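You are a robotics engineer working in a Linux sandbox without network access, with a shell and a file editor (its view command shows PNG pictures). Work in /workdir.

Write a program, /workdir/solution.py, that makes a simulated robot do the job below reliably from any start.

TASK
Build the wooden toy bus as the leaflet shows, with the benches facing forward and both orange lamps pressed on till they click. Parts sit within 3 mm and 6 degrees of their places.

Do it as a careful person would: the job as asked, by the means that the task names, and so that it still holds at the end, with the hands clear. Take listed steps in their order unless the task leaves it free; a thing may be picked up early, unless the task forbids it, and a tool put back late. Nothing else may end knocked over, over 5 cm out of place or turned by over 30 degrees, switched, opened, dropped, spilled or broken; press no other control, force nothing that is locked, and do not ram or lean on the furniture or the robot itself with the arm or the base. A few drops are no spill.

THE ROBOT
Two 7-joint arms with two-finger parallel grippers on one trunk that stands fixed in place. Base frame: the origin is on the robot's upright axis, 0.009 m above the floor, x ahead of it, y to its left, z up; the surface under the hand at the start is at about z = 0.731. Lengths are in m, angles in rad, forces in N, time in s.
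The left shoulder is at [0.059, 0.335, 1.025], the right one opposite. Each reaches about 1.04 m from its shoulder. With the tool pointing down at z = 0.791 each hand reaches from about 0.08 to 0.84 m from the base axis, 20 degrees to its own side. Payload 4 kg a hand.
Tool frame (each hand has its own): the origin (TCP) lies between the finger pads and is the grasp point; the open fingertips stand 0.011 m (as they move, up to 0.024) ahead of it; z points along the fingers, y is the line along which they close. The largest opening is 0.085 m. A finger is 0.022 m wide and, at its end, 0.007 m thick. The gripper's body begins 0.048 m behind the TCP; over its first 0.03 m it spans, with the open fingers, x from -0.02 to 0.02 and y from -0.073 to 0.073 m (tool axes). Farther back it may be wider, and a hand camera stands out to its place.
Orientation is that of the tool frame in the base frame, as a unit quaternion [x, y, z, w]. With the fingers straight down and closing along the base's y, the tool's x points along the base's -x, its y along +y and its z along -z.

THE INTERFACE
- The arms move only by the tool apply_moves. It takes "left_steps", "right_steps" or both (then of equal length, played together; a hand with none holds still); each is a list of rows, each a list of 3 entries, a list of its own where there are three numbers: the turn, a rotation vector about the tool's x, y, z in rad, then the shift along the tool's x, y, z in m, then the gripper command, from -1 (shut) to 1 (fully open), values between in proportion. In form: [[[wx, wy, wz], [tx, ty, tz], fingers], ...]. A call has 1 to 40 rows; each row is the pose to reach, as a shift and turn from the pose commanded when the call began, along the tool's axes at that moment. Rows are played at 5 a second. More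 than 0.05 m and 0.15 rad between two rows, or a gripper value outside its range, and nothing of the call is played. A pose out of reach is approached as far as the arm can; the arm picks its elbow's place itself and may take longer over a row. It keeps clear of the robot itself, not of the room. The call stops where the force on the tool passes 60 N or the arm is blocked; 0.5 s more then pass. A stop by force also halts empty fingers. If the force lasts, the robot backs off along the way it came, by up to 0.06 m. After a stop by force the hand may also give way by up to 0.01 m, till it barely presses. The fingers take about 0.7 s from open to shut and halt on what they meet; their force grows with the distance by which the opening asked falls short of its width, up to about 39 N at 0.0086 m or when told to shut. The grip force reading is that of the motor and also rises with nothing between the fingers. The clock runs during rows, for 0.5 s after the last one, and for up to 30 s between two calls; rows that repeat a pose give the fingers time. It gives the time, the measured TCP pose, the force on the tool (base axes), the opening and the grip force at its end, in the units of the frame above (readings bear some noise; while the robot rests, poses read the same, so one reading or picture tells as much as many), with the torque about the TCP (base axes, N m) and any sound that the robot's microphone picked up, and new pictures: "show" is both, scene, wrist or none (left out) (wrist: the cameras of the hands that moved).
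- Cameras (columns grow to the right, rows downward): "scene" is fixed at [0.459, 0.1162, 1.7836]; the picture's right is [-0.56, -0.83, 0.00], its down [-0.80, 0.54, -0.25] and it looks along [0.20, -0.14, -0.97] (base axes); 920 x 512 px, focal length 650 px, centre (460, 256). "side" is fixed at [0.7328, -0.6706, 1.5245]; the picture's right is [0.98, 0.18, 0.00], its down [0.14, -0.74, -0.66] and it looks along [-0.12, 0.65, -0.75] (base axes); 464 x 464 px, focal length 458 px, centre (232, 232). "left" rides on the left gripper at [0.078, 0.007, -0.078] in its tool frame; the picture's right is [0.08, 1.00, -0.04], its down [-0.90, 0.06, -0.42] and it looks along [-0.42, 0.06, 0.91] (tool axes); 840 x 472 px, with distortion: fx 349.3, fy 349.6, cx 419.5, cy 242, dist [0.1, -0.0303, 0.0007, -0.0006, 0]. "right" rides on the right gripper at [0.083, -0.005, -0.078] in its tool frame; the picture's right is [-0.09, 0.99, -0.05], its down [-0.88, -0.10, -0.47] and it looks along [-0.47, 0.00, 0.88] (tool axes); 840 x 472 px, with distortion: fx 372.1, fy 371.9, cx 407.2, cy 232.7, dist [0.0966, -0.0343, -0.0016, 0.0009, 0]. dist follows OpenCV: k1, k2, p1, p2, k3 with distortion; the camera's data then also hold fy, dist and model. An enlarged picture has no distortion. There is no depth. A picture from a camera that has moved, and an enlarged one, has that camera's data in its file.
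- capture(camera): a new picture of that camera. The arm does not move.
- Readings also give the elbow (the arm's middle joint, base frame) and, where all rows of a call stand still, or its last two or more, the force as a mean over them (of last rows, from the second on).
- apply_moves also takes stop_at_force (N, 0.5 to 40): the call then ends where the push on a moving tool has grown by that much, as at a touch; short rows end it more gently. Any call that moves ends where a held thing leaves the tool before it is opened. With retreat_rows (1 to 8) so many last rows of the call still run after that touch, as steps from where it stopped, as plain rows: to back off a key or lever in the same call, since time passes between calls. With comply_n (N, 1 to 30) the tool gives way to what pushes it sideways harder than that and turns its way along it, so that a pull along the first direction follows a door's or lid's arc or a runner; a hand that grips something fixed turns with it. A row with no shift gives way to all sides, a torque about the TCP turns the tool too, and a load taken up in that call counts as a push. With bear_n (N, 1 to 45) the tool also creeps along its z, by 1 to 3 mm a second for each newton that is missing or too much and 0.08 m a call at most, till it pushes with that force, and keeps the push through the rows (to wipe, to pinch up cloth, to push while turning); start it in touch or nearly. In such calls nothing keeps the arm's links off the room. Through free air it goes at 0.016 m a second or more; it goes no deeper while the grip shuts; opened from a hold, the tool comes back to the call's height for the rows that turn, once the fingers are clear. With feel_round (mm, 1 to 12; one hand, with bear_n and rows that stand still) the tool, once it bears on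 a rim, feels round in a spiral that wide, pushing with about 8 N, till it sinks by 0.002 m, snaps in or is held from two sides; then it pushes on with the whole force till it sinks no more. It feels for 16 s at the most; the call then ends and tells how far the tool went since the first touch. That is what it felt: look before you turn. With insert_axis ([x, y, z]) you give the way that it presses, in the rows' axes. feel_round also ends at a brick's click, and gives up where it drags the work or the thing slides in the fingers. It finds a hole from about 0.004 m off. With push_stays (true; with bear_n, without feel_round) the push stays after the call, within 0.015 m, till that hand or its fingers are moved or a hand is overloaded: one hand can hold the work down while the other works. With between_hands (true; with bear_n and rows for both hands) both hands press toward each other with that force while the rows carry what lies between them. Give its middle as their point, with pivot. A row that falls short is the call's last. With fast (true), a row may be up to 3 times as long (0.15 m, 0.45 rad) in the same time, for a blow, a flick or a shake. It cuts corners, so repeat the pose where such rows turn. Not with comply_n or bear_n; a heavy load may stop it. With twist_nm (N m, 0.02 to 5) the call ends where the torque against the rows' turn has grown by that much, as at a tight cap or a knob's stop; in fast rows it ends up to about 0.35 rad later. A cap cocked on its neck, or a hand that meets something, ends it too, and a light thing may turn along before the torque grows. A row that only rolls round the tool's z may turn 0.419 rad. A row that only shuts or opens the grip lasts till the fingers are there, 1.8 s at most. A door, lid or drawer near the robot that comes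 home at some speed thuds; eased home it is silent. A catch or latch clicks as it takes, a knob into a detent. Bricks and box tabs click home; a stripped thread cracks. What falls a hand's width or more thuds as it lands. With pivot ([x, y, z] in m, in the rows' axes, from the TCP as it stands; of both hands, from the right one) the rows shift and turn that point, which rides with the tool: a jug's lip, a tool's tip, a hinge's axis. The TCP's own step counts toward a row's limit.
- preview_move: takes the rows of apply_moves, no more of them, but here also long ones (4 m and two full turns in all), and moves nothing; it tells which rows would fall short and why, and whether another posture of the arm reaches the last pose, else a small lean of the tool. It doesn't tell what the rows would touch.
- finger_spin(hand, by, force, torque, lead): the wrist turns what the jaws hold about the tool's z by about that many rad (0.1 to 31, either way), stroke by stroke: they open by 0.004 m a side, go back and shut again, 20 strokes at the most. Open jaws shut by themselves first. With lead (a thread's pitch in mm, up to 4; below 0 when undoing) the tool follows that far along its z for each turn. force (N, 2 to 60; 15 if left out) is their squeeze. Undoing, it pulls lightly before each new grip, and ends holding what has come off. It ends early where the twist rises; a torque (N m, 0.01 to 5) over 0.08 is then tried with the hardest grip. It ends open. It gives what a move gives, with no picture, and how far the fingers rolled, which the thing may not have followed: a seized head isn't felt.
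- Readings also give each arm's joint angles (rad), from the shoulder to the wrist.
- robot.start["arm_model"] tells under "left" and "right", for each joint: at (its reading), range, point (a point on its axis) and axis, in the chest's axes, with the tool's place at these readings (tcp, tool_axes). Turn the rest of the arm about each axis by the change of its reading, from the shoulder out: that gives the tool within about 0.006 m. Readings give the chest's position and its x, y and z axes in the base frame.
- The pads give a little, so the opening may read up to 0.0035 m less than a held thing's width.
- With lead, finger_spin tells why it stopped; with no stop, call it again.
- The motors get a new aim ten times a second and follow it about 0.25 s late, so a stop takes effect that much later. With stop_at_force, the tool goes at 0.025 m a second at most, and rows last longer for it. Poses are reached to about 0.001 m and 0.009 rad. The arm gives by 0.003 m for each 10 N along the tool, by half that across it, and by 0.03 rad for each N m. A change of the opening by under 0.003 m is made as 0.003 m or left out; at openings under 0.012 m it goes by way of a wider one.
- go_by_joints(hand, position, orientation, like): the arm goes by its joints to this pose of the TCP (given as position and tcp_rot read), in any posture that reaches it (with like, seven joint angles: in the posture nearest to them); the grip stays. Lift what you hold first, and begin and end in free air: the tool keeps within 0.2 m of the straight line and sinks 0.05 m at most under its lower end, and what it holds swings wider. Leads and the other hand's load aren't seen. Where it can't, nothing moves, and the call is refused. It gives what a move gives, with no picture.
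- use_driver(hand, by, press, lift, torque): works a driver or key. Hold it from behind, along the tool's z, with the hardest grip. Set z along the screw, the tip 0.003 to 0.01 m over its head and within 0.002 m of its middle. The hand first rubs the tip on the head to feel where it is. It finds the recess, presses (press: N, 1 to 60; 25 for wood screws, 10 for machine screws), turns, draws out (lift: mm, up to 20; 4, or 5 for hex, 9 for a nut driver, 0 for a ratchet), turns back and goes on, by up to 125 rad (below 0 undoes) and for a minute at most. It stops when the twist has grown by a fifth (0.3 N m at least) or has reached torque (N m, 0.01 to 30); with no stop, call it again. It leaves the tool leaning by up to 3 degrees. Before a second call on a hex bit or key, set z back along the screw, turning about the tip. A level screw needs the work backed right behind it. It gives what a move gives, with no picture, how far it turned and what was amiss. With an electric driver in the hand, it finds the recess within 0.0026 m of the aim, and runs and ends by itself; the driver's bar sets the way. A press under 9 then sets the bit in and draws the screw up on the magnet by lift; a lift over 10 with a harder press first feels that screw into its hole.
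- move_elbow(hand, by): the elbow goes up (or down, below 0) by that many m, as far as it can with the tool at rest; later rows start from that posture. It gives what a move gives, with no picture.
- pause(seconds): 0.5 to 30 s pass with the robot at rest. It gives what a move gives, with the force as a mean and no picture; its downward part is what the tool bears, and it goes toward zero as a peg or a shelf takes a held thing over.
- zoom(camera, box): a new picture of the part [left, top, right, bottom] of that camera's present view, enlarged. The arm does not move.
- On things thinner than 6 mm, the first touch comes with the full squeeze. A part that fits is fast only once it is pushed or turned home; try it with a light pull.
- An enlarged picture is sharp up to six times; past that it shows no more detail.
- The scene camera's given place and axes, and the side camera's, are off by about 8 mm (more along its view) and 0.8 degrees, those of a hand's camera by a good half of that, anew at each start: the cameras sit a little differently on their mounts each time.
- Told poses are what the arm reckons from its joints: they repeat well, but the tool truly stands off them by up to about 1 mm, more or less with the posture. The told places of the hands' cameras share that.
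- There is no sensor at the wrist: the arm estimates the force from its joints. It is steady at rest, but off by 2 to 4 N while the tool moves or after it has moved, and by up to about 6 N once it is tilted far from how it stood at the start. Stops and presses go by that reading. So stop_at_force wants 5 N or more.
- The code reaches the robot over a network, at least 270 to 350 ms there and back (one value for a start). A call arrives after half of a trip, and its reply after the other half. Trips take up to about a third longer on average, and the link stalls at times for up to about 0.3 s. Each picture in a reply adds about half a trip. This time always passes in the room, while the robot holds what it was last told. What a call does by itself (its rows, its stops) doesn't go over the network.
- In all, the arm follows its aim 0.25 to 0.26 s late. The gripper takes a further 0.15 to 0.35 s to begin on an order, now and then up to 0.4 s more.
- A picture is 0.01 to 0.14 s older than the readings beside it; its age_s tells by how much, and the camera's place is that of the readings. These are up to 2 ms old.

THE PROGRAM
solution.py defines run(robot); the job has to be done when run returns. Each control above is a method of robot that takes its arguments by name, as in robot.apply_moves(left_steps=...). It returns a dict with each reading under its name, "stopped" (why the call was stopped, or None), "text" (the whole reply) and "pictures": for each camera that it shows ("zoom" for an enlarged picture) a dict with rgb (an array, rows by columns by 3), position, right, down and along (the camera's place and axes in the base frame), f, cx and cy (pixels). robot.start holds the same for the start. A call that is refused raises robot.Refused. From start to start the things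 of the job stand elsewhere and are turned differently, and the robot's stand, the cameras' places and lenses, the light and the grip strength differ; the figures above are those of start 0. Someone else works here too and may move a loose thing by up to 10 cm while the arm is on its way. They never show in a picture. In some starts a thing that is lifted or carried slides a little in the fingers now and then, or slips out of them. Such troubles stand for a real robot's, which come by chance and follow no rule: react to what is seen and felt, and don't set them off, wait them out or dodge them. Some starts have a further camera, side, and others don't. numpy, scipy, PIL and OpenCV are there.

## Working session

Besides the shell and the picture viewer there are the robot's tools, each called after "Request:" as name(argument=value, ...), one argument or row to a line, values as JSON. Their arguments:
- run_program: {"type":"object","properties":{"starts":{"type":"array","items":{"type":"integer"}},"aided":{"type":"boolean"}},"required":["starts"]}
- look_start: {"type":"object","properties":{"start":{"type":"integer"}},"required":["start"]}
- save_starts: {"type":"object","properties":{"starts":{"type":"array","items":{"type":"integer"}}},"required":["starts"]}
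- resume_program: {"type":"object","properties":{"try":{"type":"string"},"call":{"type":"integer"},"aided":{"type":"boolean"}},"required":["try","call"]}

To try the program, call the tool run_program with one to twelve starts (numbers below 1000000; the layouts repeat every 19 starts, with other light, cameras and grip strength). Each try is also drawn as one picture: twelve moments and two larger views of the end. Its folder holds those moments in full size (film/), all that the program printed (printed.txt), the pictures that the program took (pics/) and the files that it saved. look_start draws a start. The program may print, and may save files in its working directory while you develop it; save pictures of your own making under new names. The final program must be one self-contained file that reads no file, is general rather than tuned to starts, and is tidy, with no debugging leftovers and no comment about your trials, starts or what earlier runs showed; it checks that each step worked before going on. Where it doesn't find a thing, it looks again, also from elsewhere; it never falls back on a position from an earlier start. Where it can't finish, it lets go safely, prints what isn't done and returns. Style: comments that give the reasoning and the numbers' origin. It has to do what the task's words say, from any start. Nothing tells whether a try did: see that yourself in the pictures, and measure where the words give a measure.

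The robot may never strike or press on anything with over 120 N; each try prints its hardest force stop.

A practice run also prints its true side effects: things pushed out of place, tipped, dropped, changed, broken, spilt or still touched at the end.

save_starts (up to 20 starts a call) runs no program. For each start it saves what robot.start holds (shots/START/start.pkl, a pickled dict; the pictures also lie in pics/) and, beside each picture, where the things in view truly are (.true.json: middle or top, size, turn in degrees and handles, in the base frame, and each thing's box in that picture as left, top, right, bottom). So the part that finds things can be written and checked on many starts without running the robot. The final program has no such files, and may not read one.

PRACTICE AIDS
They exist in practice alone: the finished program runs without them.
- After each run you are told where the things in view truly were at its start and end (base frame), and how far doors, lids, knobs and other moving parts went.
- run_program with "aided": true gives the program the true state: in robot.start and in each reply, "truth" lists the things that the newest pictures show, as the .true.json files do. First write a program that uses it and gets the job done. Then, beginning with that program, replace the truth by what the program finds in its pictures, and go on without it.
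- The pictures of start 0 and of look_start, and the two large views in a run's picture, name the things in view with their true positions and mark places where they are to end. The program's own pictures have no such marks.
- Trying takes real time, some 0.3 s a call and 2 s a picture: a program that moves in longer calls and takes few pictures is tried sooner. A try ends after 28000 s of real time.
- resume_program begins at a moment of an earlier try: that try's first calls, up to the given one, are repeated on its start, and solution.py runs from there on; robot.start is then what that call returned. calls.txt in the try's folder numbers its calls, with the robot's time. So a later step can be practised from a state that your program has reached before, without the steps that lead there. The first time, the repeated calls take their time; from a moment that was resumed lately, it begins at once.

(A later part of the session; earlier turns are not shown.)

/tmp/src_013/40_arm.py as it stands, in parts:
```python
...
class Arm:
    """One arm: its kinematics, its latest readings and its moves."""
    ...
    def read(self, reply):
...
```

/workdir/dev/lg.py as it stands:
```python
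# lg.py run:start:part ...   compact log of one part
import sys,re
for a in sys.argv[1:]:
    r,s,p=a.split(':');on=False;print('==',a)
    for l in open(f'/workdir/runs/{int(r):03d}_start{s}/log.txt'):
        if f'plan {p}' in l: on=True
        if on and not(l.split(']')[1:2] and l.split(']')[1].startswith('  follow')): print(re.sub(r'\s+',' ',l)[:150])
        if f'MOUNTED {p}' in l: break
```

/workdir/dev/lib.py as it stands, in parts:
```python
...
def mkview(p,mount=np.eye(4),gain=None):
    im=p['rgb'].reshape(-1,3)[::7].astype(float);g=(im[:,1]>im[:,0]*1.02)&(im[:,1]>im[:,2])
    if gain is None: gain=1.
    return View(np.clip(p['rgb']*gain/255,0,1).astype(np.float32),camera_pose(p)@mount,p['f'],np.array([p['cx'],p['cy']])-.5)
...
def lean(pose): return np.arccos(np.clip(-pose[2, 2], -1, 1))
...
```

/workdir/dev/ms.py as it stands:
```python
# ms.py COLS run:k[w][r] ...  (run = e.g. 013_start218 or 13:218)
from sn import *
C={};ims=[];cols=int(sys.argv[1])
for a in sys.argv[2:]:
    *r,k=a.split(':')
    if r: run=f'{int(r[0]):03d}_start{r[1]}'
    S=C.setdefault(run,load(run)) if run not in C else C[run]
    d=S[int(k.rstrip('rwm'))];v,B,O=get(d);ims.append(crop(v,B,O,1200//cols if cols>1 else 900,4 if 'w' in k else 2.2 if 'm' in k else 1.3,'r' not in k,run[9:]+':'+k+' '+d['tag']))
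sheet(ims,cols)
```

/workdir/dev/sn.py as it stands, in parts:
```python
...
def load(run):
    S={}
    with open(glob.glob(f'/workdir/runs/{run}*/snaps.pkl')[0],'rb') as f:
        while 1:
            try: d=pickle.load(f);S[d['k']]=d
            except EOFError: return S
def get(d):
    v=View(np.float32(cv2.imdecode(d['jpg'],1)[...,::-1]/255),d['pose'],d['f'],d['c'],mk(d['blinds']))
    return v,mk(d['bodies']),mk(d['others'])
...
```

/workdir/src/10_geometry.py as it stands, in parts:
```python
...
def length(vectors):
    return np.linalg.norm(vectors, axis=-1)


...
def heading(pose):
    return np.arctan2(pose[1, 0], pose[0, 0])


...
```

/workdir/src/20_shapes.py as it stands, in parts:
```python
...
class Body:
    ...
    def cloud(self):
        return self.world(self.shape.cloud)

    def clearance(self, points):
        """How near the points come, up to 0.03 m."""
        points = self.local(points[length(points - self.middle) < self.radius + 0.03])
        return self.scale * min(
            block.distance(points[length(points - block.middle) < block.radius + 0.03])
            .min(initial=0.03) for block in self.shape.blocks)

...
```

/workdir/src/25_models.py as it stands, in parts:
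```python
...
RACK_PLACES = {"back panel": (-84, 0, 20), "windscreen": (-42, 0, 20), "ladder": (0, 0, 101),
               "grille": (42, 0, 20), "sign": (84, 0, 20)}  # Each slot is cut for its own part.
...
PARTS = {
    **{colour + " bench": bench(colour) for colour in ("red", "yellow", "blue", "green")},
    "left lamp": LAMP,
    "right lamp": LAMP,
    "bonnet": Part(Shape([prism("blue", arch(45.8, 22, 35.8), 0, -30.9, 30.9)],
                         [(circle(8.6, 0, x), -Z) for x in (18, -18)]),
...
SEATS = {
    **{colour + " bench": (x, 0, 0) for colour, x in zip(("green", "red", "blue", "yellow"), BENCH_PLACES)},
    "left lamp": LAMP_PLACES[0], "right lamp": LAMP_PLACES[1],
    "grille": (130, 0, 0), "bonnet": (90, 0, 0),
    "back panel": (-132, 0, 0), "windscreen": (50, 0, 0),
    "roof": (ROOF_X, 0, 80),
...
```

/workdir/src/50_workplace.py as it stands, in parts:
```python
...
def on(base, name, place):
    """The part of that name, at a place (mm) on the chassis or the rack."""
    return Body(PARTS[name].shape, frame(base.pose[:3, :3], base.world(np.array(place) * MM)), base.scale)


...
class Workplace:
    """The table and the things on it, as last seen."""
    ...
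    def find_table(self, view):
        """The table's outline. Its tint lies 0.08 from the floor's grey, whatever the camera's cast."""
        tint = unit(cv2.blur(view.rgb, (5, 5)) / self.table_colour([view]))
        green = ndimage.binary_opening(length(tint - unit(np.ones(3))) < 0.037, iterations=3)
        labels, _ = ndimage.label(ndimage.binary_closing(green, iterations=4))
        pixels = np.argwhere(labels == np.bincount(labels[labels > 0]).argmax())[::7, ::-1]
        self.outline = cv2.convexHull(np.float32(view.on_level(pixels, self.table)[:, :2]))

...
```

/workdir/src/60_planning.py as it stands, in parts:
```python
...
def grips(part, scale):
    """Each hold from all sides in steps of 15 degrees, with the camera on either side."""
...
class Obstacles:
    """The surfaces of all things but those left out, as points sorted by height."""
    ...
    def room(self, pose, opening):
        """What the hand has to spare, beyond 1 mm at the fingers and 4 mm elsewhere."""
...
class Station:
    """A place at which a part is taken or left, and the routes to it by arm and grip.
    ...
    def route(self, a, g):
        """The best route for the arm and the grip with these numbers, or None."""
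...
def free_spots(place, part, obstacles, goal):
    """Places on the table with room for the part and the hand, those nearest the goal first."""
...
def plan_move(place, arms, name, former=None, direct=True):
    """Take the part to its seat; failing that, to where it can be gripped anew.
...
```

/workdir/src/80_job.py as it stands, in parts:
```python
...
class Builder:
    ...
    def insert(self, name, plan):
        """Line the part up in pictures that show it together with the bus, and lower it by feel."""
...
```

```bash
cd /workdir && for s in 3 5 6 7 11; do echo "== $s"; grep -E "EXAMINE" runs/014_start$s/log.txt | sed -E 's/\s+/ /g; s/EXAMINE //; s/\.[0-9]([] ])/\1/g' | cut -c1-170; done; cat dev/pl.py
```

```text
== 3
[69 169] red bench True flat [544 304 747] 0.86/0.86 [544 301. 746] [-1. 0. 0.] 7s true [545. 301. 748.] #15 #16 #17
[140 357] blue bench True askew [ 599 -171 774. ] 0.87/0.87 [ 565 -172 783] [0 0. 0] 24s true [ 565. -172. 783.] #35 #36 #37
[203 524] yellow bench True flat [679 274 755] 0.78/0.78 [679. 270 755] [-0. 0. -1.] 8s true [679. 271. 756.] #52 #53 #54
[266 710] left lamp True flat [ 557 -360. 741] 0.88/0.88 [ 555 -358 741] [ 1. -0. 0.] 4s true #71 #72 #73
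[323 840] right lamp True flat [ 673 -395 741] 0.90/0.90 [ 670 -392 741] [ 1. 0. -0.] 3s true #89 #90 #91
[413 1059] bonnet True askew [ 540 -217 789] 0.85/0.85 [ 539 -217 799] [-0 -0. -0] 24s true [ 540. -218. 800.] #118 #119 #120
[523 1317] windscreen True askew [593 351 749] 0.81/0.81 [592. 339 783] [ 0. 0. -1.] 30s true [592. 339. 783.] #151 #152 #153
[570 1445] roof True flat [ 715 -153. 746] 0.78/0.78 [ 713. -153 745] [-0. -0. -1.] 2s true [ 713. -153. 746.] #167 #168 #169
[616 1561] drum False flat [ 633 -571 784] LOST 26s true [543. -83. 872.] #184 #185 #186
[624 1594] drum False flat [ 623 -563 749] LOST 15s true [543. -83. 872.] #188 #189 #190
[634 1637] drum True askew [551 -94. 869] 0.86/0.86 [543 -83 872] [ 0. 0. -1.] 22s true [543. -83. 872.] #192 #193 #194
[700 1783] bale False flat [ 570 -192 747] LOST 19s true [ 537. -138. 874.] #217 #218 #219
[706 1808] bale False flat [536 -32 864] LOST 20s true [ 537. -138. 874.] #220 #221 #222
[714 1846] bale False flat [ 508 -212 864] LOST 24s true [ 537. -138. 874.] #224 #225 #226
[722 1879] bale False flat [ 570 -226 864] LOST 15s true [ 537. -138. 874.] #228 #229 #230
[731 1916] bale False flat [633 121 849] LOST 13s true [ 537. -138. 874.] #232 #233 #234
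[741 1957] bale False flat [664 125 759] LOST 18s true [ 537. -138. 874.] #236 #237 #238
[767 2031] churn True flat [ 610 -495 755] 0.79/0.79 [ 609. -492 755] [ 0. -0. -1.] 3s true [ 609. -493. 755.] #245 #246 #247
[850 2202] ladder False flat [ 592 -205 864] LOST 17s true [668. -78. 738.] #268 #269 #270
[858 2231] ladder False flat [664 -82 774] LOST 2s true [668. -78. 738.] #272 #273 #274
[868 2260] ladder False flat [542 -82 894] LOST 26s true [668. -78. 738.] #276 #277 #278
[878 2312] ladder False flat [583 -84 889] LOST 18s true [668. -78. 738.] #280 #281 #282
[886 2345] ladder False flat [ 553 -111 894] LOST 24s true [668. -78. 738.] #284 #285 #286
[896 2394] ladder False flat [634 -38. 749] LOST 29s true [668. -78. 738.] #288 #289 #290
== 5
[47 152] green bench False flat [ 878 -878 755] LOST 23s true [876. 642. 13.] #9 #10 #11
[56 204] green bench False flat [723 491 755] LOST 20s true [876. 642. 13.] #13 #14 #15
[64 250] green bench False flat [540 408 755] LOST 23s true [876. 642. 13.] #17 #18 #19
[73 306] green bench False flat [ 384 -194 755] LOST 23s true [876. 642. 13.] #21 #22 #23
[82 356] green bench False flat [733 544. 755] LOST 22s true [876. 642. 13.] #25 #26 #27
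[91 408] green bench False flat [774 -91 755] LOST 45s true [876. 642. 13.] #29 #30 #31
[111 494] red bench True flat [530. 91 762] 0.74/0.74 [530 91 762] [ 0. -0. -1.] 9s true [530. 92. 762.] #37 #38 #39
[217 748] left lamp True flat [ 400 -279 748. ] 0.88/0.88 [ 399. -279 747] [ 1. -0. -0.] 4s true #75 #76 #77
[286 915] right lamp True flat [ 466. -396. 748.] 0.88/0.88 [ 465 -396 747] [1. 0. 0.] 2s true #94 #95 #96
[360 1092] bonnet True askew [536 -26 825] 0.87/0.87 [539 -41 840] [ 0 0. -0] 19s true [540. -41. 841.] #121 #122 #123
[430 1266] back panel False flat [ 880. -874 755] LOST 27s true [628. 158. 809.] #147 #148 #149
[439 1302] back panel False flat [545 414 755] LOST 20s true [628. 158. 809.] #151 #152 #153
[447 1334] back panel False flat [617. 137 765] LOST 20s true [628. 158. 809.] #155 #156 #157
[455 1366] back panel False flat [570. 134 755] LOST 32s true [628. 158. 809.] #159 #160 #161
[465 1415] back panel False flat [609 167. 765] LOST 30s true [628. 158. 809.] #163 #164 #165
[475 1461] back panel False flat [569 203 755] LOST 33s true [628. 158. 809.] #167 #168 #169
[502 1557] windscreen True askew [ 546 -137 820] 0.73/0.73 [ 551 -146 828] [-0 -0 -0] 22s true [ 551. -146. 829.] #179 #180 #181
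== 6
[51 186] green bench False flat [1034 -144 763. ] LOST 26s true [501. -49. 763.] #12 #13 #14
[57 219] green bench True flat [497 -47 756] 0.88/0.88 [501 -49 763. ] [ 0. 0. -1.] 9s true [501. -49. 763.] #15 #16 #17
[124 381] blue bench False flat [ 272 -865 756] LOST 16s true [212. 311. 15.] #41 #42
[133 433] blue bench False flat [650. 262 756] LOST 31s true [212. 311. 15.] #44 #45 #46
[142 503] blue bench False flat [ 705. -256 766] LOST 41s true [212. 311. 15.] #48 #49 #50
[152 568] blue bench False flat [525 -34 791] LOST 34s true [212. 311. 15.] #52 #53 #54
[160 627] blue bench False flat [ 992 -109 756] LOST 41s true [212. 311. 15.] #56 #57 #58
[170 694] blue bench False flat [ 829 -113 756] LOST 24s true [212. 311. 15.] #60 #61 #62
[193 792] yellow bench False flat [709 186 766] LOST 26s true [561. 37. 755.] #70 #71 #72
[201 841] yellow bench True flat [561 36 754] 0.89/0.80 [561 36 754] [-1. -0. -0.] 6s true [561. 37. 755.] #74 #75 #76
[280 1037] left lamp True flat [ 607 -445 749. ] 0.96/0.96 [ 625 -447 748] [ 1. 0. -0.] 3s true #97 #98 #99
[377 1390] grille True flat [ 508 -362 745] 0.85/0.85 [ 509 -359 745] [1. 0. 0.] 2s true [ 510. -359. 745.] #154 #155 #156
[438 1544] bonnet True askew [ 538 -391 756] 0.94/0.94 [ 535 -384 762] [-0 0. -1. ] 21s true [ 536. -385. 763.] #188 #189 #190
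[485 1662] back panel False flat [694 208 796. ] LOST 22s true [694. 205. 797.] #205 #206 #207
[493 1692] back panel False flat [679 364 756] LOST 18s true [694. 205. 797.] #208 #209 #210
[501 1719] back panel False flat [757 444 756] LOST 18s true [694. 205. 797.] #211 #212 #213
[509 1748] back panel False flat [672 215 766] LOST 19s true [694. 205. 797.] #214 #215 #216
[519 1792] back panel False flat [701 247 756] LOST 20s true [694. 205. 797.] #217 #218 #219
[528 1832] back panel False flat [509 -6 756] LOST 25s true [694. 205. 797.] #221 #222 #223
[554 1918] windscreen False flat [ 397 -189 756] LOST 15s true [830. 150. 791.] #232 #233 #234
[564 1958] windscreen False flat [ 450 -128 756] LOST 19s true [830. 150. 791.] #236 #237 #238
[576 2007] windscreen False flat [ 485 -100 756] LOST 22s true [830. 150. 791.] #241 #242 #243
[584 2044] windscreen False flat [984 -96 756] LOST 20s true [830. 150. 791.] #245 #246 #247
[592 2080] windscreen False flat [ 603 -179 831] LOST 25s true [830. 150. 791.] #249 #250 #251
[601 2128] windscreen False flat [615. 58 756] LOST 21s true [830. 150. 791.] #253 #254 #255
== 7
[49 134] green bench True flat [535 147 758] 0.82/0.82 [536 146 757] [ 0 -0. 0] 5s true [536. 147. 758.] #7 #8 #9
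[110 221] red bench True flat [474 280 772] 0.79/0.79 [475 278 772] [-0. -0. -1.] 6s true [476. 279. 772.] #32 #33 #34
[157 320] blue bench True flat [ 530 -476 763] 0.95/0.95 [ 530 -475 763] [-1. -0. -0.] 8s true [ 531. -477. 763.] #48 #49 #50
[220 477] yellow bench True flat [763 120 763] 0.92/0.92 [764 119 763] [-1. -0. -0.] 12s true [764. 120. 763.] #68 #69 #70
[281 768] left lamp True flat [ 624 -343 757] 0.94/0.94 [ 623 -343 757] [ 1. 0. -0.] 3s true #89 #90 #91
[334 892] right lamp False flat [ 667 -422 789] LOST 16s true #106 #107 #108
[345 940] right lamp False flat [596 142 799] LOST 15s true #111 #112 #113
[354 980] right lamp False flat [ 651 -398 789] LOST 16s true #115 #116 #117
[363 1018] right lamp False flat [678 131 799] LOST 14s true #119 #120 #121
[375 1069] right lamp False flat [597 164 804] LOST 16s true #124 #125 #126
[384 1108] right lamp False flat [ 648 -275 784] LOST 18s true #128 #129 #130
[410 1182] grille True flat [588 106. 753] 0.86/0.86 [590 105 753] [1. 0. 0.] 2s true [590. 105. 753.] #138 #139 #140
[492 1332] back panel False flat [666 312 810] LOST 25s true [668. 312. 809.] #179 #180 #181
[498 1362] back panel False flat [1047 218 764] LOST 33s true [668. 312. 809.] #182 #183 #184
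[506 1393] back panel False flat [612 461 764] LOST 20s true [668. 312. 809.] #185 #186 #187
[514 1420] back panel False flat [777 437 764] LOST 15s true [668. 312. 809.] #188 #189 #190
[522 1447] back panel False flat [670 314 779] LOST 19s true [668. 312. 809.] #191 #192 #193
[530 1476] back panel False flat [686 280. 804] LOST 25s true [668. 312. 809.] #194 #195 #196
[556 1550] windscreen False flat [ 497. -771 764] LOST 18s true [664. 61. 780.] #205 #206 #207
[565 1585] windscreen False flat [458 140 764] LOST 24s true [664. 61. 780.] #209 #210 #211
[573 1615] windscreen False flat [710 1 764] LOST 20s true [664. 61. 780.] #213 #214 #215
[581 1647] windscreen False flat [416 304 764] LOST 20s true [664. 61. 780.] #217 #218 #219
[589 1677] windscreen False flat [963 266 764] LOST 18s true [664. 61. 780.] #221 #222 #223
[598 1714] windscreen False flat [479 -64 764] LOST 21s true [664. 61. 780.] #225 #226 #227
== 11
[70 204] red bench True askew [528 213 749] 0.94/0.94 [528 213 746] [ 0 -0. 0] 35s true [529. 214. 747.] #17 #18 #19
[171 464] yellow bench True flat [470 151 757] 0.92/0.91 [470 151 757] [-0. 0. -1.] 13s true [471. 152. 758.] #46 #47 #48
[196 526] yellow bench True flat [497 174 749] 0.88/0.79 [497. 174 749] [-1. 0. 0.] 11s true [497. 174. 749.] #54 #55 #56
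[219 609] yellow bench False flat [628 384 761] LOST 28s true [433. 53. 9.] #63 #64 #65
[227 661] yellow bench False flat [618 306 781] LOST 40s true [433. 53. 9.] #67 #68 #69
[235 720] yellow bench False flat [630 319 761] LOST 26s true [433. 53. 9.] #71 #72 #73
[244 780] yellow bench False flat [ 602 -113 776] LOST 24s true [433. 53. 9.] #75 #76 #77
[253 836] yellow bench False flat [634. 360 761] LOST 24s true [433. 53. 9.] #79 #80 #81
[263 894] yellow bench False flat [637. 278 756] LOST 23s true [433. 53. 9.] #83 #84 #85
[289 973] left lamp True flat [ 677 -156 743] 0.90/0.90 [ 679 -154 743] [ 1. -0. 0.] 4s true #92 #93 #94
[387 1242] right lamp True flat [ 557 -342 747] 0.93/0.93 [ 558 -340 747. ] [-0. 0. -1.] 4s true #120 #121 #122
[440 1356] grille False flat [ 780 -264 776] LOST 14s true [ 635. -134. 757.] #139 #140 #141
[450 1388] grille False flat [ 765 -260 776] LOST 24s true [ 635. -134. 757.] #144 #145 #146
[461 1429] grille False flat [670 48 740] LOST 15s true [ 635. -134. 757.] #149 #150 #151
[468 1456] grille True askew [ 628 -130 776] 0.84/0.84 [ 634 -133 757] [-0 0 0. ] 27s true [ 635. -134. 757.] #152 #153 #154
[529 1623] bonnet True flat [810 339 753] 0.89/0.89 [809 340 752] [ 0. 0. -1.] 6s true [810. 341. 753.] #184 #185 #186
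[575 1720] back panel True askew [458 328 751] 0.96/0.91 [470 313 775] [-0. 1. -0.] 24s true [471. 314. 776.] #203 #204 #205
[645 1900] windscreen False flat [589 408 791] LOST 20s true [589. 407. 791.] #220 #221 #222
[652 1931] windscreen False flat [ 570 -671 751] LOST 19s true [589. 407. 791.] #223 #224 #225
[661 1966] windscreen False flat [422 280. 751] LOST 21s true [589. 407. 791.] #226 #227 #228
[669 1996] windscreen True askew [406. 388 751] 0.53/0.52 [364 379 755. ] [-0 -1. -0] 24s true [589. 407. 791.] #229 #230 #231
[802 2326] roof False flat [620. 358 761] LOST 42s true [386. 46. 638.] #279 #280 #281
[810 2370] roof False flat [612 341 761] LOST 27s true [386. 46. 638.] #283 #284 #285
[819 2418] roof False flat [ 616 -103 756] LOST 33s true [386. 46. 638.] #287 #288 #289
[828 2469] roof False flat [582. 351 846] LOST 30s true [386. 46. 638.] #291 #292 #293
[838 2524] roof False flat [635 298 786] LOST 29s true [386. 46. 638.] #295 #296 #297
[849 2578] roof False flat [602 1 861] LOST 34s true [386. 46. 638.] #300 #301 #302
from lib import *
import time,types
def world(s,rng=None):
    T=truth(s);w=Workplace();k=w.scale=T['toy bus chassis']['size'][0]/.286;z=w.table=T['yellow toy roof']['foot_top_z'][0]
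    def body(sh,t,zz,dy=0):
        b=Body(sh,turn(np.radians(t['yaw']+dy)*Z,[0,0,zz]),k);return b.at(shifted(b.pose,(t['centre']-b.middle)*[1,1,0]))
    c=w.things['chassis']=body(CHASSIS,T[TN['chassis']],z+k*DECK_HEIGHT)
    t=T[TN['ladder']];r=w.things['rack']=body(RACK,t,z,90)
    for n,p in RACK_PLACES.items(): w.things[n]=Body(PARTS[n].shape,frame(r.pose[:3,:3],r.world(np.array(p)*MM)),k)
    for n in PARTS:
        if n not in w.things and TN.get(n) in T:
            t=T[TN[n]];e=np.ptp(PARTS[n].shape.corners,axis=0);w.things[n]=body(PARTS[n].shape,t,z,(90 if (t['size'][0]>t['size'][1])!=(e[0]>e[1]) else 0)+(rng.uniform(0,360) if rng and n!='roof' else 0))
    x=min(b.middle[0] for b in w.things.values())-.05;w.outline=np.float32([[x,-.8],[1.1,-.8],[1.1,.8],[x,.8]])[:,None]
    g=np.random.default_rng(s)
    for n in('left lamp','right lamp'):
        while 1:
            b=LAMP.lying(X,z,k);b=b.at(turn(g.uniform(0,6.3)*Z,[g.uniform(x+.05,.85),g.uniform(-.55,0),0])@b.pose)
            if Obstacles(w).gaps(b).min()>.0099: break
        w.things[n]=b
    rob=types.SimpleNamespace(start=pickle.load(open(f'shots/{s}/start.pkl','rb')))
    return w,[Arm(rob,'left'),Arm(rob,'right')]
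if __name__=='__main__':
  for s in map(int,sys.argv[1:]):
    w,arms=world(s);c=w.things['chassis'];out=[];t0=time.time()
    for n,p in SEATS.items():
        seat=Body(PARTS[n].shape,frame(c.pose[:3,:3],c.world(np.array(p)*MM)),w.scale);t1=time.time()
        if n in w.things:
            try:
                P=plan_move(w,arms,n);o=f"{P.arm.side[0]}{P.cost:.1f} w{P.grip.width*1e3:.0f} {np.degrees(lean(P.pick.path[-1])):.0f}/{np.degrees(lean(P.put.path[-1])):.0f}"+('' if P.final else ' RELAY')
                if P.cost>.9 or not P.final or time.time()-t1>5: out.append(f'{n}: {o} {time.time()-t1:.0f}s')
            except Setback as e: out.append('FAIL '+str(e))
        w.things[n]=seat
    print(s,round(time.time()-t0),' | '.join(out),flush=True)
```

```bash
cd /workdir && awk '/DROP left lamp/,/DROP grille/' runs/014_start6/log.txt | grep -v "  follow" | sed -E 's/\s+/ /g' | cut -c1-140 | uniq | head -50; echo; awk '/MOUNTED red bench/,/DROP yellow/' runs/014_start11/log.txt | grep -v "  follow" | sed -E 's/\s+/ /g' | cut -c1-140 | head -50
```

```text
[265 997] DROP left lamp rise [ 438.4 -545. 933.7]
[266 998] > apply_moves {} heard: thud
Looking again: drill.
[274 1011] find blue bench 0.00 11s #95
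[274 1011] survey done 26s
[274 1011] find left lamp 0.59 5s [ 607.6 -445.6 749. ] #96
[280 1037] EXAMINE left lamp True flat [ 607.6 -445.6 749. ] 0.96/0.96 [ 625.8 -447.4 748.8] [ 1. 0. -0.] 3s true #97 #98 #99
Looking again: no grip can bring the left lamp to its seat.
[286 1052] find blue bench 0.00 11s #102
[286 1052] survey done 31s
Looking again: no grip can bring the left lamp to its seat.
[291 1052] find blue bench 0.00 11s #105
[291 1052] survey done 36s
Looking again: no grip can bring the left lamp to its seat.
[296 1052] find blue bench 0.00 8s #108
[296 1052] survey done 33s
Looking again: no grip can bring the left lamp to its seat.
[301 1052] find roof 0.94 1s [ 702.3 -273.2 755.5] #111
[301 1052] find blue bench 0.00 14s #112
[301 1052] survey done 36s
Looking again: no grip can bring the left lamp to its seat.
[306 1052] find blue bench 0.00 16s #115
[306 1052] survey done 36s
Looking again: no grip can bring the left lamp to its seat.
[311 1052] find roof 0.94 1s [ 702.3 -273.2 755.6] #118
[311 1052] find blue bench 0.00 10s #119
[311 1052] survey done 30s
Looking again: no grip can bring the left lamp to its seat.
FAILED left lamp the left lamp could not be mounted
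Looking again: no grip can bring the right lamp to its seat.
[316 1052] find blue bench 0.00 8s #122
[316 1052] survey done 33s
Looking again: no grip can bring the right lamp to its seat.
[321 1052] find blue bench 0.00 9s #125
[321 1052] survey done 28s
Looking again: no grip can bring the right lamp to its seat.
[326 1052] find blue bench 0.00 16s #128
[326 1052] survey done 36s
Looking again: no grip can bring the right lamp to its seat.
[331 1052] find roof 0.94 1s [ 702.2 -273.1 755.8] #131
[331 1052] find blue bench 0.00 11s #132
[331 1052] survey done 34s
Looking again: no grip can bring the right lamp to its seat.
[336 1052] find roof 0.94 1s [ 702.2 -273. 755.9] #135
[336 1052] find blue bench 0.00 18s #136
[336 1052] survey done 39s
Looking again: no grip can bring the right lamp to its seat.
[341 1052] find blue bench 0.00 8s #139
[341 1052] survey done 31s
Looking again: no grip can bring the right lamp to its seat.

[108 318] MOUNTED red bench wall 419 cpu 84
[108 318] plan blue bench left 4.9 w17 o33 lean 0/0 RELAY 4s
[112 328] confirm 0.83/0.83 #32
[112 328] plan blue bench left 4.8 w17 o33 lean 0/0 RELAY 0s
[114 331] near [ 0.1 0.2 -0.2 0. -0.2 -0.6] 0.78 #33
[115 335] guarded True [-0.4 -0.4 0.1 -1.9 -0.2 0.2] [0.8, 0.5, 0.9]
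[117 340] picked width 16.4 16.6
[120 345] grip [ 0.3 -0.5 0.3 3.4 0.7 -1.6] 0.81 #34
[122 350] guarded True [ 0. -0.1 -0.1 3.4 1.3 3.6] [-0.4, 0.4, 2.3]
[124 354] plan blue bench right 4.1 w79 o85 lean 30/60 0s
[129 367] confirm 0.96/0.96 #35
[129 367] plan blue bench right 4.0 w79 o85 lean 30/60 0s
[131 372] near [-0.1 0.1 -0. -0.1 0.2 0. ] 0.91 #36
[132 376] guarded True [ 0.1 -0.2 -0.5 1.5 -0.8 -4.8] [-0.1, -0.9, 0.4]
[134 380] picked width 79.2 79.4
[137 397] grip [-0.4 -0. -0.1 0.7 1. -0.1] 0.85 #37
[139 399] grip [-0. -0.4 0.1 0.4 2.3 -1.4] 0.76 #39
[140 402] guarded True [ 0.1 -0.1 -0.3 1.6 -1.4 2.7] [0.7, -0.1, 0.1]
[141 403] guarded True [ 0.1 -0.1 -0.1 1.6 -1.4 2.7] [0.6, -0.2, 0.0]
[142 407] guarded True [-0.3 -0.1 -0.1 1.6 -1.4 2.7] [0.6, 0.2, -1.7]
[146 412] seated True [ 0.3 0.1 0. 13.6 -3. -4.1] 0.79/0.79 #41
[146 412] MOUNTED blue bench wall 553 cpu 93
[146 412] plan yellow bench left 0.5 w8 o24 lean 7/7 3s
[152 432] confirm 0.92/0.92 #42
[152 432] plan yellow bench left 0.4 w8 o24 lean 8/7 0s
[154 435] near [ 0.2 -0.1 -0.1 -0.2 0.1 1.5] 0.87 #43
[155 439] guarded True [-0. -0.5 0. 1.6 2.9 -0.2] [1.1, 1.0, 2.0]
[157 443] > apply_moves {} stopped in row 8 (left hand): the held thing left the tool; the commanded pose is now the measured one
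Looking again: the left arm was stopped (stopped in row 8 (left hand): the held thing left the tool; the commanded pose is now the measured 
[165 450] survey done 14s
[171 464] EXAMINE yellow bench True flat [470.4 151.9 757.9] 0.92/0.91 [470.6 151.3 757.6] [-0. 0. -1.] 13s true [471. 152. 758.] #46 #47 #4
[171 464] plan yellow bench left 0.1 w8 o24 lean 0/0 0s
[175 481] confirm 0.90/0.90 #49
[175 481] plan yellow bench left 0.1 w8 o24 lean 0/0 0s
[177 487] near [ 0.1 -0. -0.1 -0.1 0.1 -0.1] 0.90 #50
[178 491] guarded True [ 0.2 0. 0.2 5.1 -1. -2.4] [-0.1, -0.1, 1.0]
[180 495] DROP yellow bench rise [477.7 157.5 833.6]
```

```bash
cd /workdir && cat >> dev/sn.py <<'EOF'
EOF
python3 - <<'EOF'
s=open('/workdir/dev/sn.py').read()
s=s.replace("if __name__=='__main__':","""def wsnap(run,s,k,extra=True):
    import types
    S=load(f'{run:03d}_start{s}/');d=S[k];v,B,O=get(d);w=Workplace();w.table=d['table']
    for b in O+(B if extra else []):
        n=b.name
        if n=='left lamp' and n in w.things: n='right lamp'
        w.things[n]=b
    w.scale=w.things['chassis'].scale
    for n,b in w.things.items():
        if n in SEATS and length(w.seat(n).middle-b.middle)<.002: w.riders['chassis'].append(n)
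        if n in RACK_PLACES and length(on(w.things['rack'],n,RACK_PLACES[n]).middle-b.middle)<.008: w.riders['rack'].append(n)
    st=pickle.load(open(f'/workdir/shots/{s if s<60 else s%19}/start.pkl','rb'));w.find_table(mkview(st['pictures']['scene']))
    rob=types.SimpleNamespace(start=st)
    return w,[Arm(rob,'left'),Arm(rob,'right')],S
if __name__=='__main__':""").replace("{run}*/snaps","{run}*/snaps").replace("glob.glob(f'/workdir/runs/{run}*/snaps.pkl')[0]","(glob.glob(f'/workdir/runs/{run}/snaps.pkl')+glob.glob(f'/workdir/runs/{run}*/snaps.pkl'))[0]")
open('/workdir/dev/sn.py','w').write(s)
EOF
cat > /tmp/t.py <<'EOF'
import sys;sys.path.insert(0,'/workdir/dev')
from sn import *
w,arms,S=wsnap(14,6,122)
for n,b in w.things.items(): print(n,b.middle*1e3,b.scale,-b.pose[2,:3])
print(w.table)
for name in ('left lamp','right lamp'):
    part, seat, obstacles = PARTS[name], w.seat(name), Obstacles(w, name)
    G=grips(part,w.scale)
    st=Station(part,arms,G,obstacles,w.things[name],0.02,0.016);print(len(G),np.isfinite(st.bounds).sum(),sum(bool(st.route(a,g)) for a,g in np.argwhere(np.isfinite(st.bounds))))
    try: P=plan_move(w,arms,name);print(P.cost,P.final)
    except Setback as e: print(e)
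EOF
timeout 300 python3 /tmp/t.py; python3 dev/ms.py 1 14:6:122r
```

```text
chassis [ 560.84 -171.12  766.57] 0.9319509836492964 [-0.01 -0.   -1.  ]
leaflet [ 892.17 -351.98  885.74] 1.1512006971447644 [ 0.01  0.   -1.  ]
rack [684.62 129.79 752.95] 0.9319509836492964 [-0.01 -0.   -1.  ]
back panel [694.13 208.1  798.03] 0.9319509836492964 [-0.01 -0.   -1.  ]
windscreen [689.31 169.26 798.55] 0.9319509836492964 [-0.01 -0.   -1.  ]
ladder [684.47 130.46 801.87] 0.9319509836492964 [-0.01 -0.   -1.  ]
grille [679.73  91.25 775.36] 0.9319509836492964 [-0.01 -0.   -1.  ]
sign [674.92  52.35 771.69] 0.9319509836492964 [-0.01 -0.   -1.  ]
roof [ 702.28 -273.14  755.67] 0.9319509836492964 [-0.01 -0.01 -1.  ]
bonnet [ 560.33 -392.81  757.1 ] 0.9319509836492964 [-0. -0. -1.]
trunk [ 372.43 -394.2   757.05] 0.9319509836492964 [-0. -0. -1.]
bale [ 414.1  -289.33  760.2 ] 0.9319509836492964 [-0. -0. -1.]
churn [ 461.22 -378.89  763.02] 0.9319509836492964 [ 0.  0. -1.]
drum [ 467.94 -174.44  758.19] 0.9319509836492964 [ 0.   -0.01 -1.  ]
left lamp [ 625.82 -447.74  748.69] 0.9319509836492964 [1. 0. 0.]
green bench [585.   -78.67 802.35] 0.9319509836492964 [-0.01 -0.   -1.  ]
red bench [ 575.54 -114.73  802.86] 0.9319509836492964 [-0.01 -0.   -1.  ]
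yellow bench [ 556.61 -186.83  803.87] 0.9319509836492964 [-0.01 -0.   -1.  ]
right lamp [ 625.82 -447.68  748.75] 0.9319509836492964 [1. 0. 0.]
0.741591597787611
624 400 0
no grip can bring the left lamp to its seat
624 400 0
no grip can bring the right lamp to its seat
```

View /tmp/o.png

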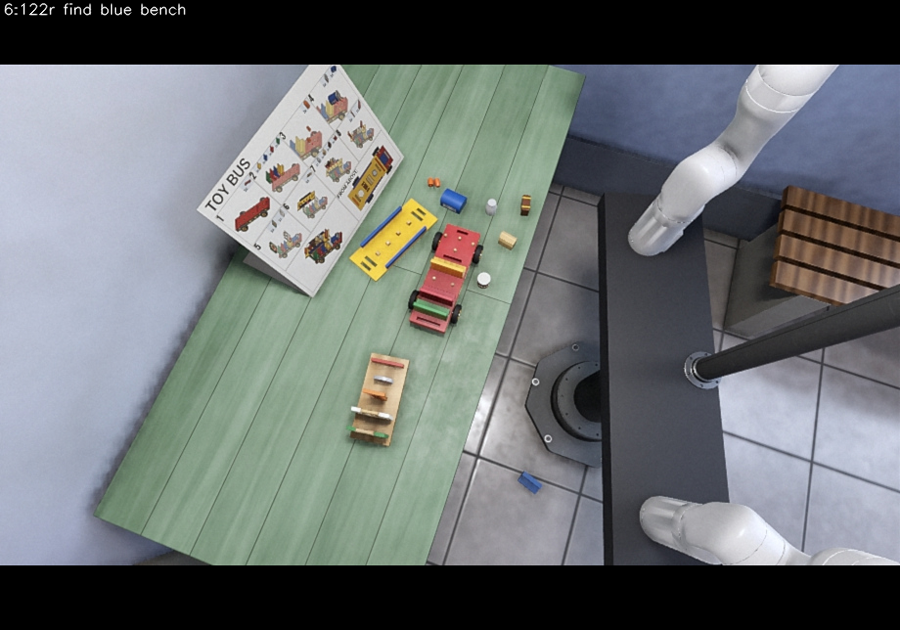

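```bash
cd /workdir && python3 dev/ms.py 3 14:3:273wr 225wr 14:5:164mr 163mr 14:6:206mr 14:7:204r 14:6:231r 14:11:221mr 14:11:153w
```

```text
(no output)
```

View /tmp/o.png

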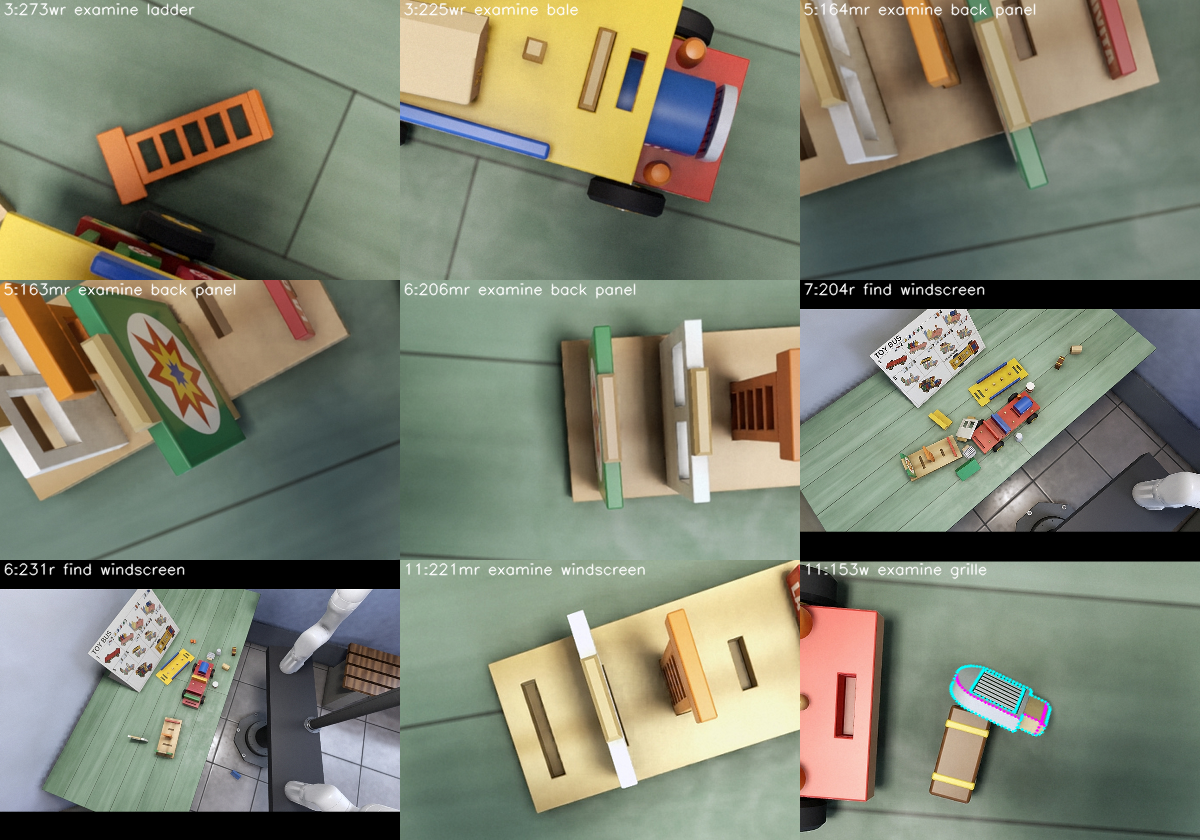

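```bash
cd /workdir && cat > /tmp/t.py <<'EOF'
import sys;sys.path.insert(0,'/workdir/dev')
from sn import *
import time
for s,k,name in ((6,155,'grille'),(7,139,'grille'),(11,153,'grille'),(7,8,'green bench'),(7,69,'yellow bench')):
    w,arms,S=wsnap(14,s,k)
    part, seat, obstacles = PARTS[name], w.seat(name), Obstacles(w, name)
    G=grips(part,w.scale)
    print(s,name,len(G),w.scale,w.things[name].middle*1e3,-w.things[name].pose[2,:3],'bus',np.degrees(heading(seat.pose)))
    for st in Station(part,arms,G,obstacles,w.things[name],0.02,0.016),Station(part,arms,G,obstacles,seat,0.021,0.008):
        ok=[(a,g) for a,g in np.argwhere(np.isfinite(st.bounds))]
        d=lambda L:sorted({('LR'[a],round(G[g].width*1e3),*map(int,np.round(G[g].pose[:3,2]*10))) for a,g in L})
        print('  ',len(ok),str(d([(a,g) for a,g in ok if st.route(a,g)])).replace("'",'').replace(' ','')[:700])
    t=time.time()
    try: P=plan_move(w,arms,name);print(P.cost,P.final,time.time()-t)
    except Setback as e: print(e)
EOF
timeout 550 python3 /tmp/t.py; python3 dev/lg.py 14:7:yellow | sed -n 8,40p | cut -c1-120
```

```text
6 grille 624 0.9319509836492964 [ 509.48 -359.16  745.35] [1. 0. 0.] bus -104.7514484484835
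   42 []
   422 [(L,7,0,-9,-5),(L,7,0,-7,-7),(L,7,0,-5,-9),(L,7,0,-3,-10),(L,7,0,3,-10),(L,7,0,5,-9),(L,7,0,7,-7),(L,7,0,9,-5),(L,43,-7,0,-7),(L,43,-5,0,-9),(L,43,5,0,-9),(L,43,7,0,-7),(R,7,0,-7,-7),(R,7,0,-5,-9),(R,7,0,-3,-10),(R,7,0,-1,-10),(R,7,0,0,-10),(R,7,0,1,-10),(R,7,0,3,-10),(R,7,0,5,-9),(R,7,0,7,-7),(R,43,-9,0,-5),(R,43,-7,0,-7),(R,43,-5,0,-9),(R,43,-3,0,-10),(R,43,-1,0,-10),(R,43,0,0,-10),(R,43,1,0,-10),(R,43,3,0,-10),(R,43,5,0,-9),(R,43,7,0,-7),(R,43,9,0,-5)]
no grip can bring the grille to its seat
7 grille 620 0.9974687142152481 [590.29 105.22 753.21] [1. 0. 0.] bus -86.6378706311092
   52 []
   448 [(L,8,0,-9,-5),(L,8,0,-7,-7),(L,8,0,-5,-9),(L,8,0,-3,-10),(L,8,0,3,-10),(L,8,0,5,-9),(L,8,0,7,-7),(L,8,0,9,-5),(L,46,-9,0,-5),(L,46,-7,0,-7),(L,46,-5,0,-9),(L,46,-3,0,-10),(L,46,3,0,-10),(L,46,5,0,-9),(L,46,7,0,-7),(L,46,9,0,-5),(R,8,0,-7,-7),(R,8,0,-5,-9),(R,8,0,-3,-10),(R,8,0,-1,-10),(R,8,0,0,-10),(R,8,0,1,-10),(R,8,0,3,-10),(R,8,0,5,-9),(R,8,0,7,-7),(R,46,-9,0,-5),(R,46,-7,0,-7),(R,46,-5,0,-9),(R,46,-3,0,-10),(R,46,-1,0,-10),(R,46,0,0,-10),(R,46,1,0,-10),(R,46,3,0,-10),(R,46,5,0,-9),(R,46,7,0,-7),(R,46,9,0,-5)]
no grip can bring the grille to its seat
11 grille 624 0.9228149507799316 [ 634.71 -133.79  757.39] [-0.39  0.92  0.  ] bus -80.70997893511773
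   312 []
   528 [(L,7,0,-9,-5),(L,7,0,-7,-7),(L,7,0,-5,-9),(L,7,0,-3,-10),(L,7,0,-1,-10),(L,7,0,0,-10),(L,7,0,1,-10),(L,7,0,3,-10),(L,7,0,5,-9),(L,7,0,7,-7),(L,7,0,9,-5),(L,42,-7,0,-7),(L,42,-5,0,-9),(L,42,-3,0,-10),(L,42,-1,0,-10),(L,42,0,0,-10),(L,42,1,0,-10),(L,42,3,0,-10),(L,42,5,0,-9),(L,42,7,0,-7),(R,7,0,-9,-5),(R,7,0,-7,-7),(R,7,0,-5,-9),(R,7,0,-3,-10),(R,7,0,-1,-10),(R,7,0,0,-10),(R,7,0,1,-10),(R,7,0,3,-10),(R,7,0,5,-9),(R,7,0,7,-7),(R,7,0,9,-5),(R,42,-9,0,-5),(R,42,-7,0,-7),(R,42,-5,0,-9),(R,42,-3,0,-10),(R,42,-1,0,-10),(R,42,0,0,-10),(R,42,1,0,-10),(R,42,3,0,-10),(R,42,5,0,-9),(R,42,7,0,-7),(R,42,9,0,-5)]
no grip can bring the grille to its seat
7 green bench 788 0.9974687142152481 [536.55 146.5  757.93] [ 0.83 -0.    0.56] bus -86.61092287213901
   0 []
   522 [(L,9,0,-3,-10),(L,9,0,-1,-10),(L,9,0,0,-10),(L,9,0,1,-10),(L,9,0,3,-10),(L,9,0,5,-9),(L,9,0,7,-7),(L,9,0,9,-5),(R,9,0,-3,-10),(R,9,0,-1,-10),(R,9,0,0,-10),(R,9,0,1,-10),(R,9,0,3,-10),(R,9,0,5,-9),(R,9,0,7,-7),(R,9,0,9,-5)]
no grip can bring the green bench to its seat
7 yellow bench 788 0.9974687142152481 [764.22 119.45 763.28] [-1. -0. -0.] bus -86.63895278855261
   202 [(L,18,-10,-3,0),(L,18,-10,-1,0),(L,18,-10,0,0),(L,18,-9,-5,0),(L,18,-7,-7,0),(L,18,-5,-9,0),(R,18,-9,-5,0),(R,18,-7,-7,0),(R,18,-5,-9,0)]
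   502 [(L,9,0,-1,-10),(L,9,0,0,-10),(L,9,0,1,-10),(L,9,0,3,-10),(L,9,0,5,-9),(L,9,0,7,-7),(L,9,0,9,-5),(R,9,0,-3,-10),(R,9,0,-1,-10),(R,9,0,0,-10),(R,9,0,1,-10),(R,9,0,3,-10),(R,9,0,5,-9),(R,9,0,7,-7),(R,9,0,9,-5)]
no grip can bring the yellow bench to its seat
[205 448] > apply_moves {} heard: thud 
Looking again: drill. 
[214 459] find roof 1.01 1s [ 758.2 -165.2 762. ] #66 
[214 459] find yellow bench 0.66 4s [763.4 120.8 763.2] #67 
[214 459] survey done 19s 
[220 477] EXAMINE yellow bench True flat [763.4 120.8 763.2] 0.92/0.92 [764.2 119.5 763.3] [-1. -0. -0.] 12s true [764. 
Looking again: no grip can bring the yellow bench to its seat. 
[226 512] survey done 39s 
Looking again: no grip can bring the yellow bench to its seat. 
[231 512] survey done 33s 
Looking again: no grip can bring the yellow bench to its seat. 
[236 512] survey done 30s 
Looking again: no grip can bring the yellow bench to its seat. 
[241 512] survey done 28s 
Looking again: no grip can bring the yellow bench to its seat. 
[246 512] survey done 25s 
Looking again: no grip can bring the yellow bench to its seat. 
[251 512] survey done 33s 
Looking again: no grip can bring the yellow bench to its seat. 
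[256 512] survey done 31s 
Looking again: no grip can bring the yellow bench to its seat. 
FAILED yellow bench the yellow bench could not be mounted 
[256 512] plan left lamp left 3.3 w16 o32 lean 60/30 1s 
[260 726] confirm 0.95/0.95 #85 
[260 726] plan left lamp left 3.0 w16 o32 lean 60/30 0s 
[262 730] near [-0.1 0.1 0.1 -0. -0. -0.6] 0.96 #86 
[263 734] guarded True [-0.3 0.4 0.1 3.6 -1.7 4. ] [-1.5, -1.3, -0.5] 
[265 738] picked width 16.0 16.0 
[266 740] DROP left lamp carry [ 538.4 -226.8 941.6] 
[267 742] > apply_moves {} heard: thud 
Looking again: drill. 
[275 756] survey done 17s 
[281 768] EXAMINE left lamp True flat [ 624.2 -343.8 757.1] 0.94/0.94 [ 623.7 -343.4 757.1] [ 1. 0. -0.] 3s true #89 #90
```

```bash
cd /workdir && cat > /tmp/t.py <<'EOF'
import sys;sys.path.insert(0,'/workdir/dev')
from sn import *
import time
for s,k,name in ((6,155,'grille'),(7,139,'grille'),(11,153,'grille')):
    w,arms,S=wsnap(14,s,k)
    part, seat, obstacles = PARTS[name], w.seat(name), Obstacles(w, name)
    G=grips(part,w.scale);b=w.things[name]
    print([(n,round(o.clearance(b.cloud())*1e3,1)) for n,o in w.things.items() if o is not b and o.clearance(b.cloud())<.027])
    st=Station(part,arms,G,obstacles,b,0.02,0.016);L=[]
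    for a,g,i in np.argwhere(np.isfinite(st.costs)):
        low=st.bodies[i].pose@G[g].pose
        L.append((round(np.degrees(lean(low))),round(obstacles.room(low,G[g].width)*1e3,1),round(obstacles.room(low,G[g].width+.005)*1e3,1)))
    print(str(sorted(set(L),key=lambda x:-x[2])[:12]).replace('np.float64',''))
w,arms,S=wsnap(14,7,69);name='yellow bench'
print(w.outline[:,0].T,list(itertools.islice(free_spots(w,PARTS[name],Obstacles(w,name),np.array([.5,0,0])),10)))
EOF
timeout 550 python3 /tmp/t.py
```

```text
[('bonnet', np.float64(8.5)), ('churn', np.float64(12.9))]
[(15, (-4.3), (-4.2)), (0, (-4.7), (-4.7)), (30, (-4.7), (-4.7)), (45, (-5.1), (-5.1)), (0, (-7.9), (-7.1)), (15, (-8.6), (-8.8)), (30, (-10.7), (-10.7)), (30, (-14.0), (-13.4)), (60, (-15.1), (-15.1)), (60, (-16.1), (-16.2)), (45, (-18.8), (-18.7)), (45, (-24.4), (-24.4))]
[('chassis', np.float64(15.6)), ('rack', np.float64(10.9)), ('sign', np.float64(20.5)), ('green bench', np.float64(3.0))]
[(0, (-8.3), (-7.7)), (0, (-8.5), (-8.7)), (15, (-10.4), (-10.1)), (15, (-10.3), (-10.6)), (30, (-13.7), (-13.6)), (30, (-14.2), (-14.2)), (45, (-18.2), (-18.2)), (60, (-21.9), (-21.8))]
[('trunk', np.float64(2.0))]
[(37, (-4.2), (-4.1)), (62, (-4.6), (-4.1)), (23, (-4.3), (-4.1)), (23, (-4.2), (-4.1)), (49, (-4.6), (-4.1)), (27, (-4.3), (-4.1)), (27, (-4.2), (-4.1)), (23, (-4.5), (-4.1)), (37, (-4.3), (-4.1)), (49, (-4.3), (-4.1)), (27, (-4.5), (-4.2)), (49, (-4.6), (-4.2))]
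[[ 1.15  1.13  1.13  1.11  1.1   1.04  0.95  0.88  0.85  0.85  0.78  0.74  0.69  0.68  0.67  0.61  0.54  0.51  0.42  0.44  0.44  0.44  0.45  0.69  0.69  0.71  0.73  0.75  0.76  0.76  0.81  1.01]
 [-0.27  0.21  0.29  0.58  0.59  0.62  0.66  0.7   0.71  0.71  0.71  0.7   0.7   0.69  0.68  0.6   0.51  0.47  0.18 -0.23 -0.25 -0.27 -0.29 -0.7  -0.7  -0.73 -0.75 -0.78 -0.79 -0.79 -0.73 -0.47]] [array([0.76, 0.06]), array([0.78, 0.12]), array([0.54, 0.26]), array([0.78, 0.18]), array([0.8 , 0.24]), array([ 0.56, -0.3 ]), array([0.82, 0.02]), array([0.82, 0.3 ]), array([0.88, 0.28]), array([0.82, 0.36])]
```

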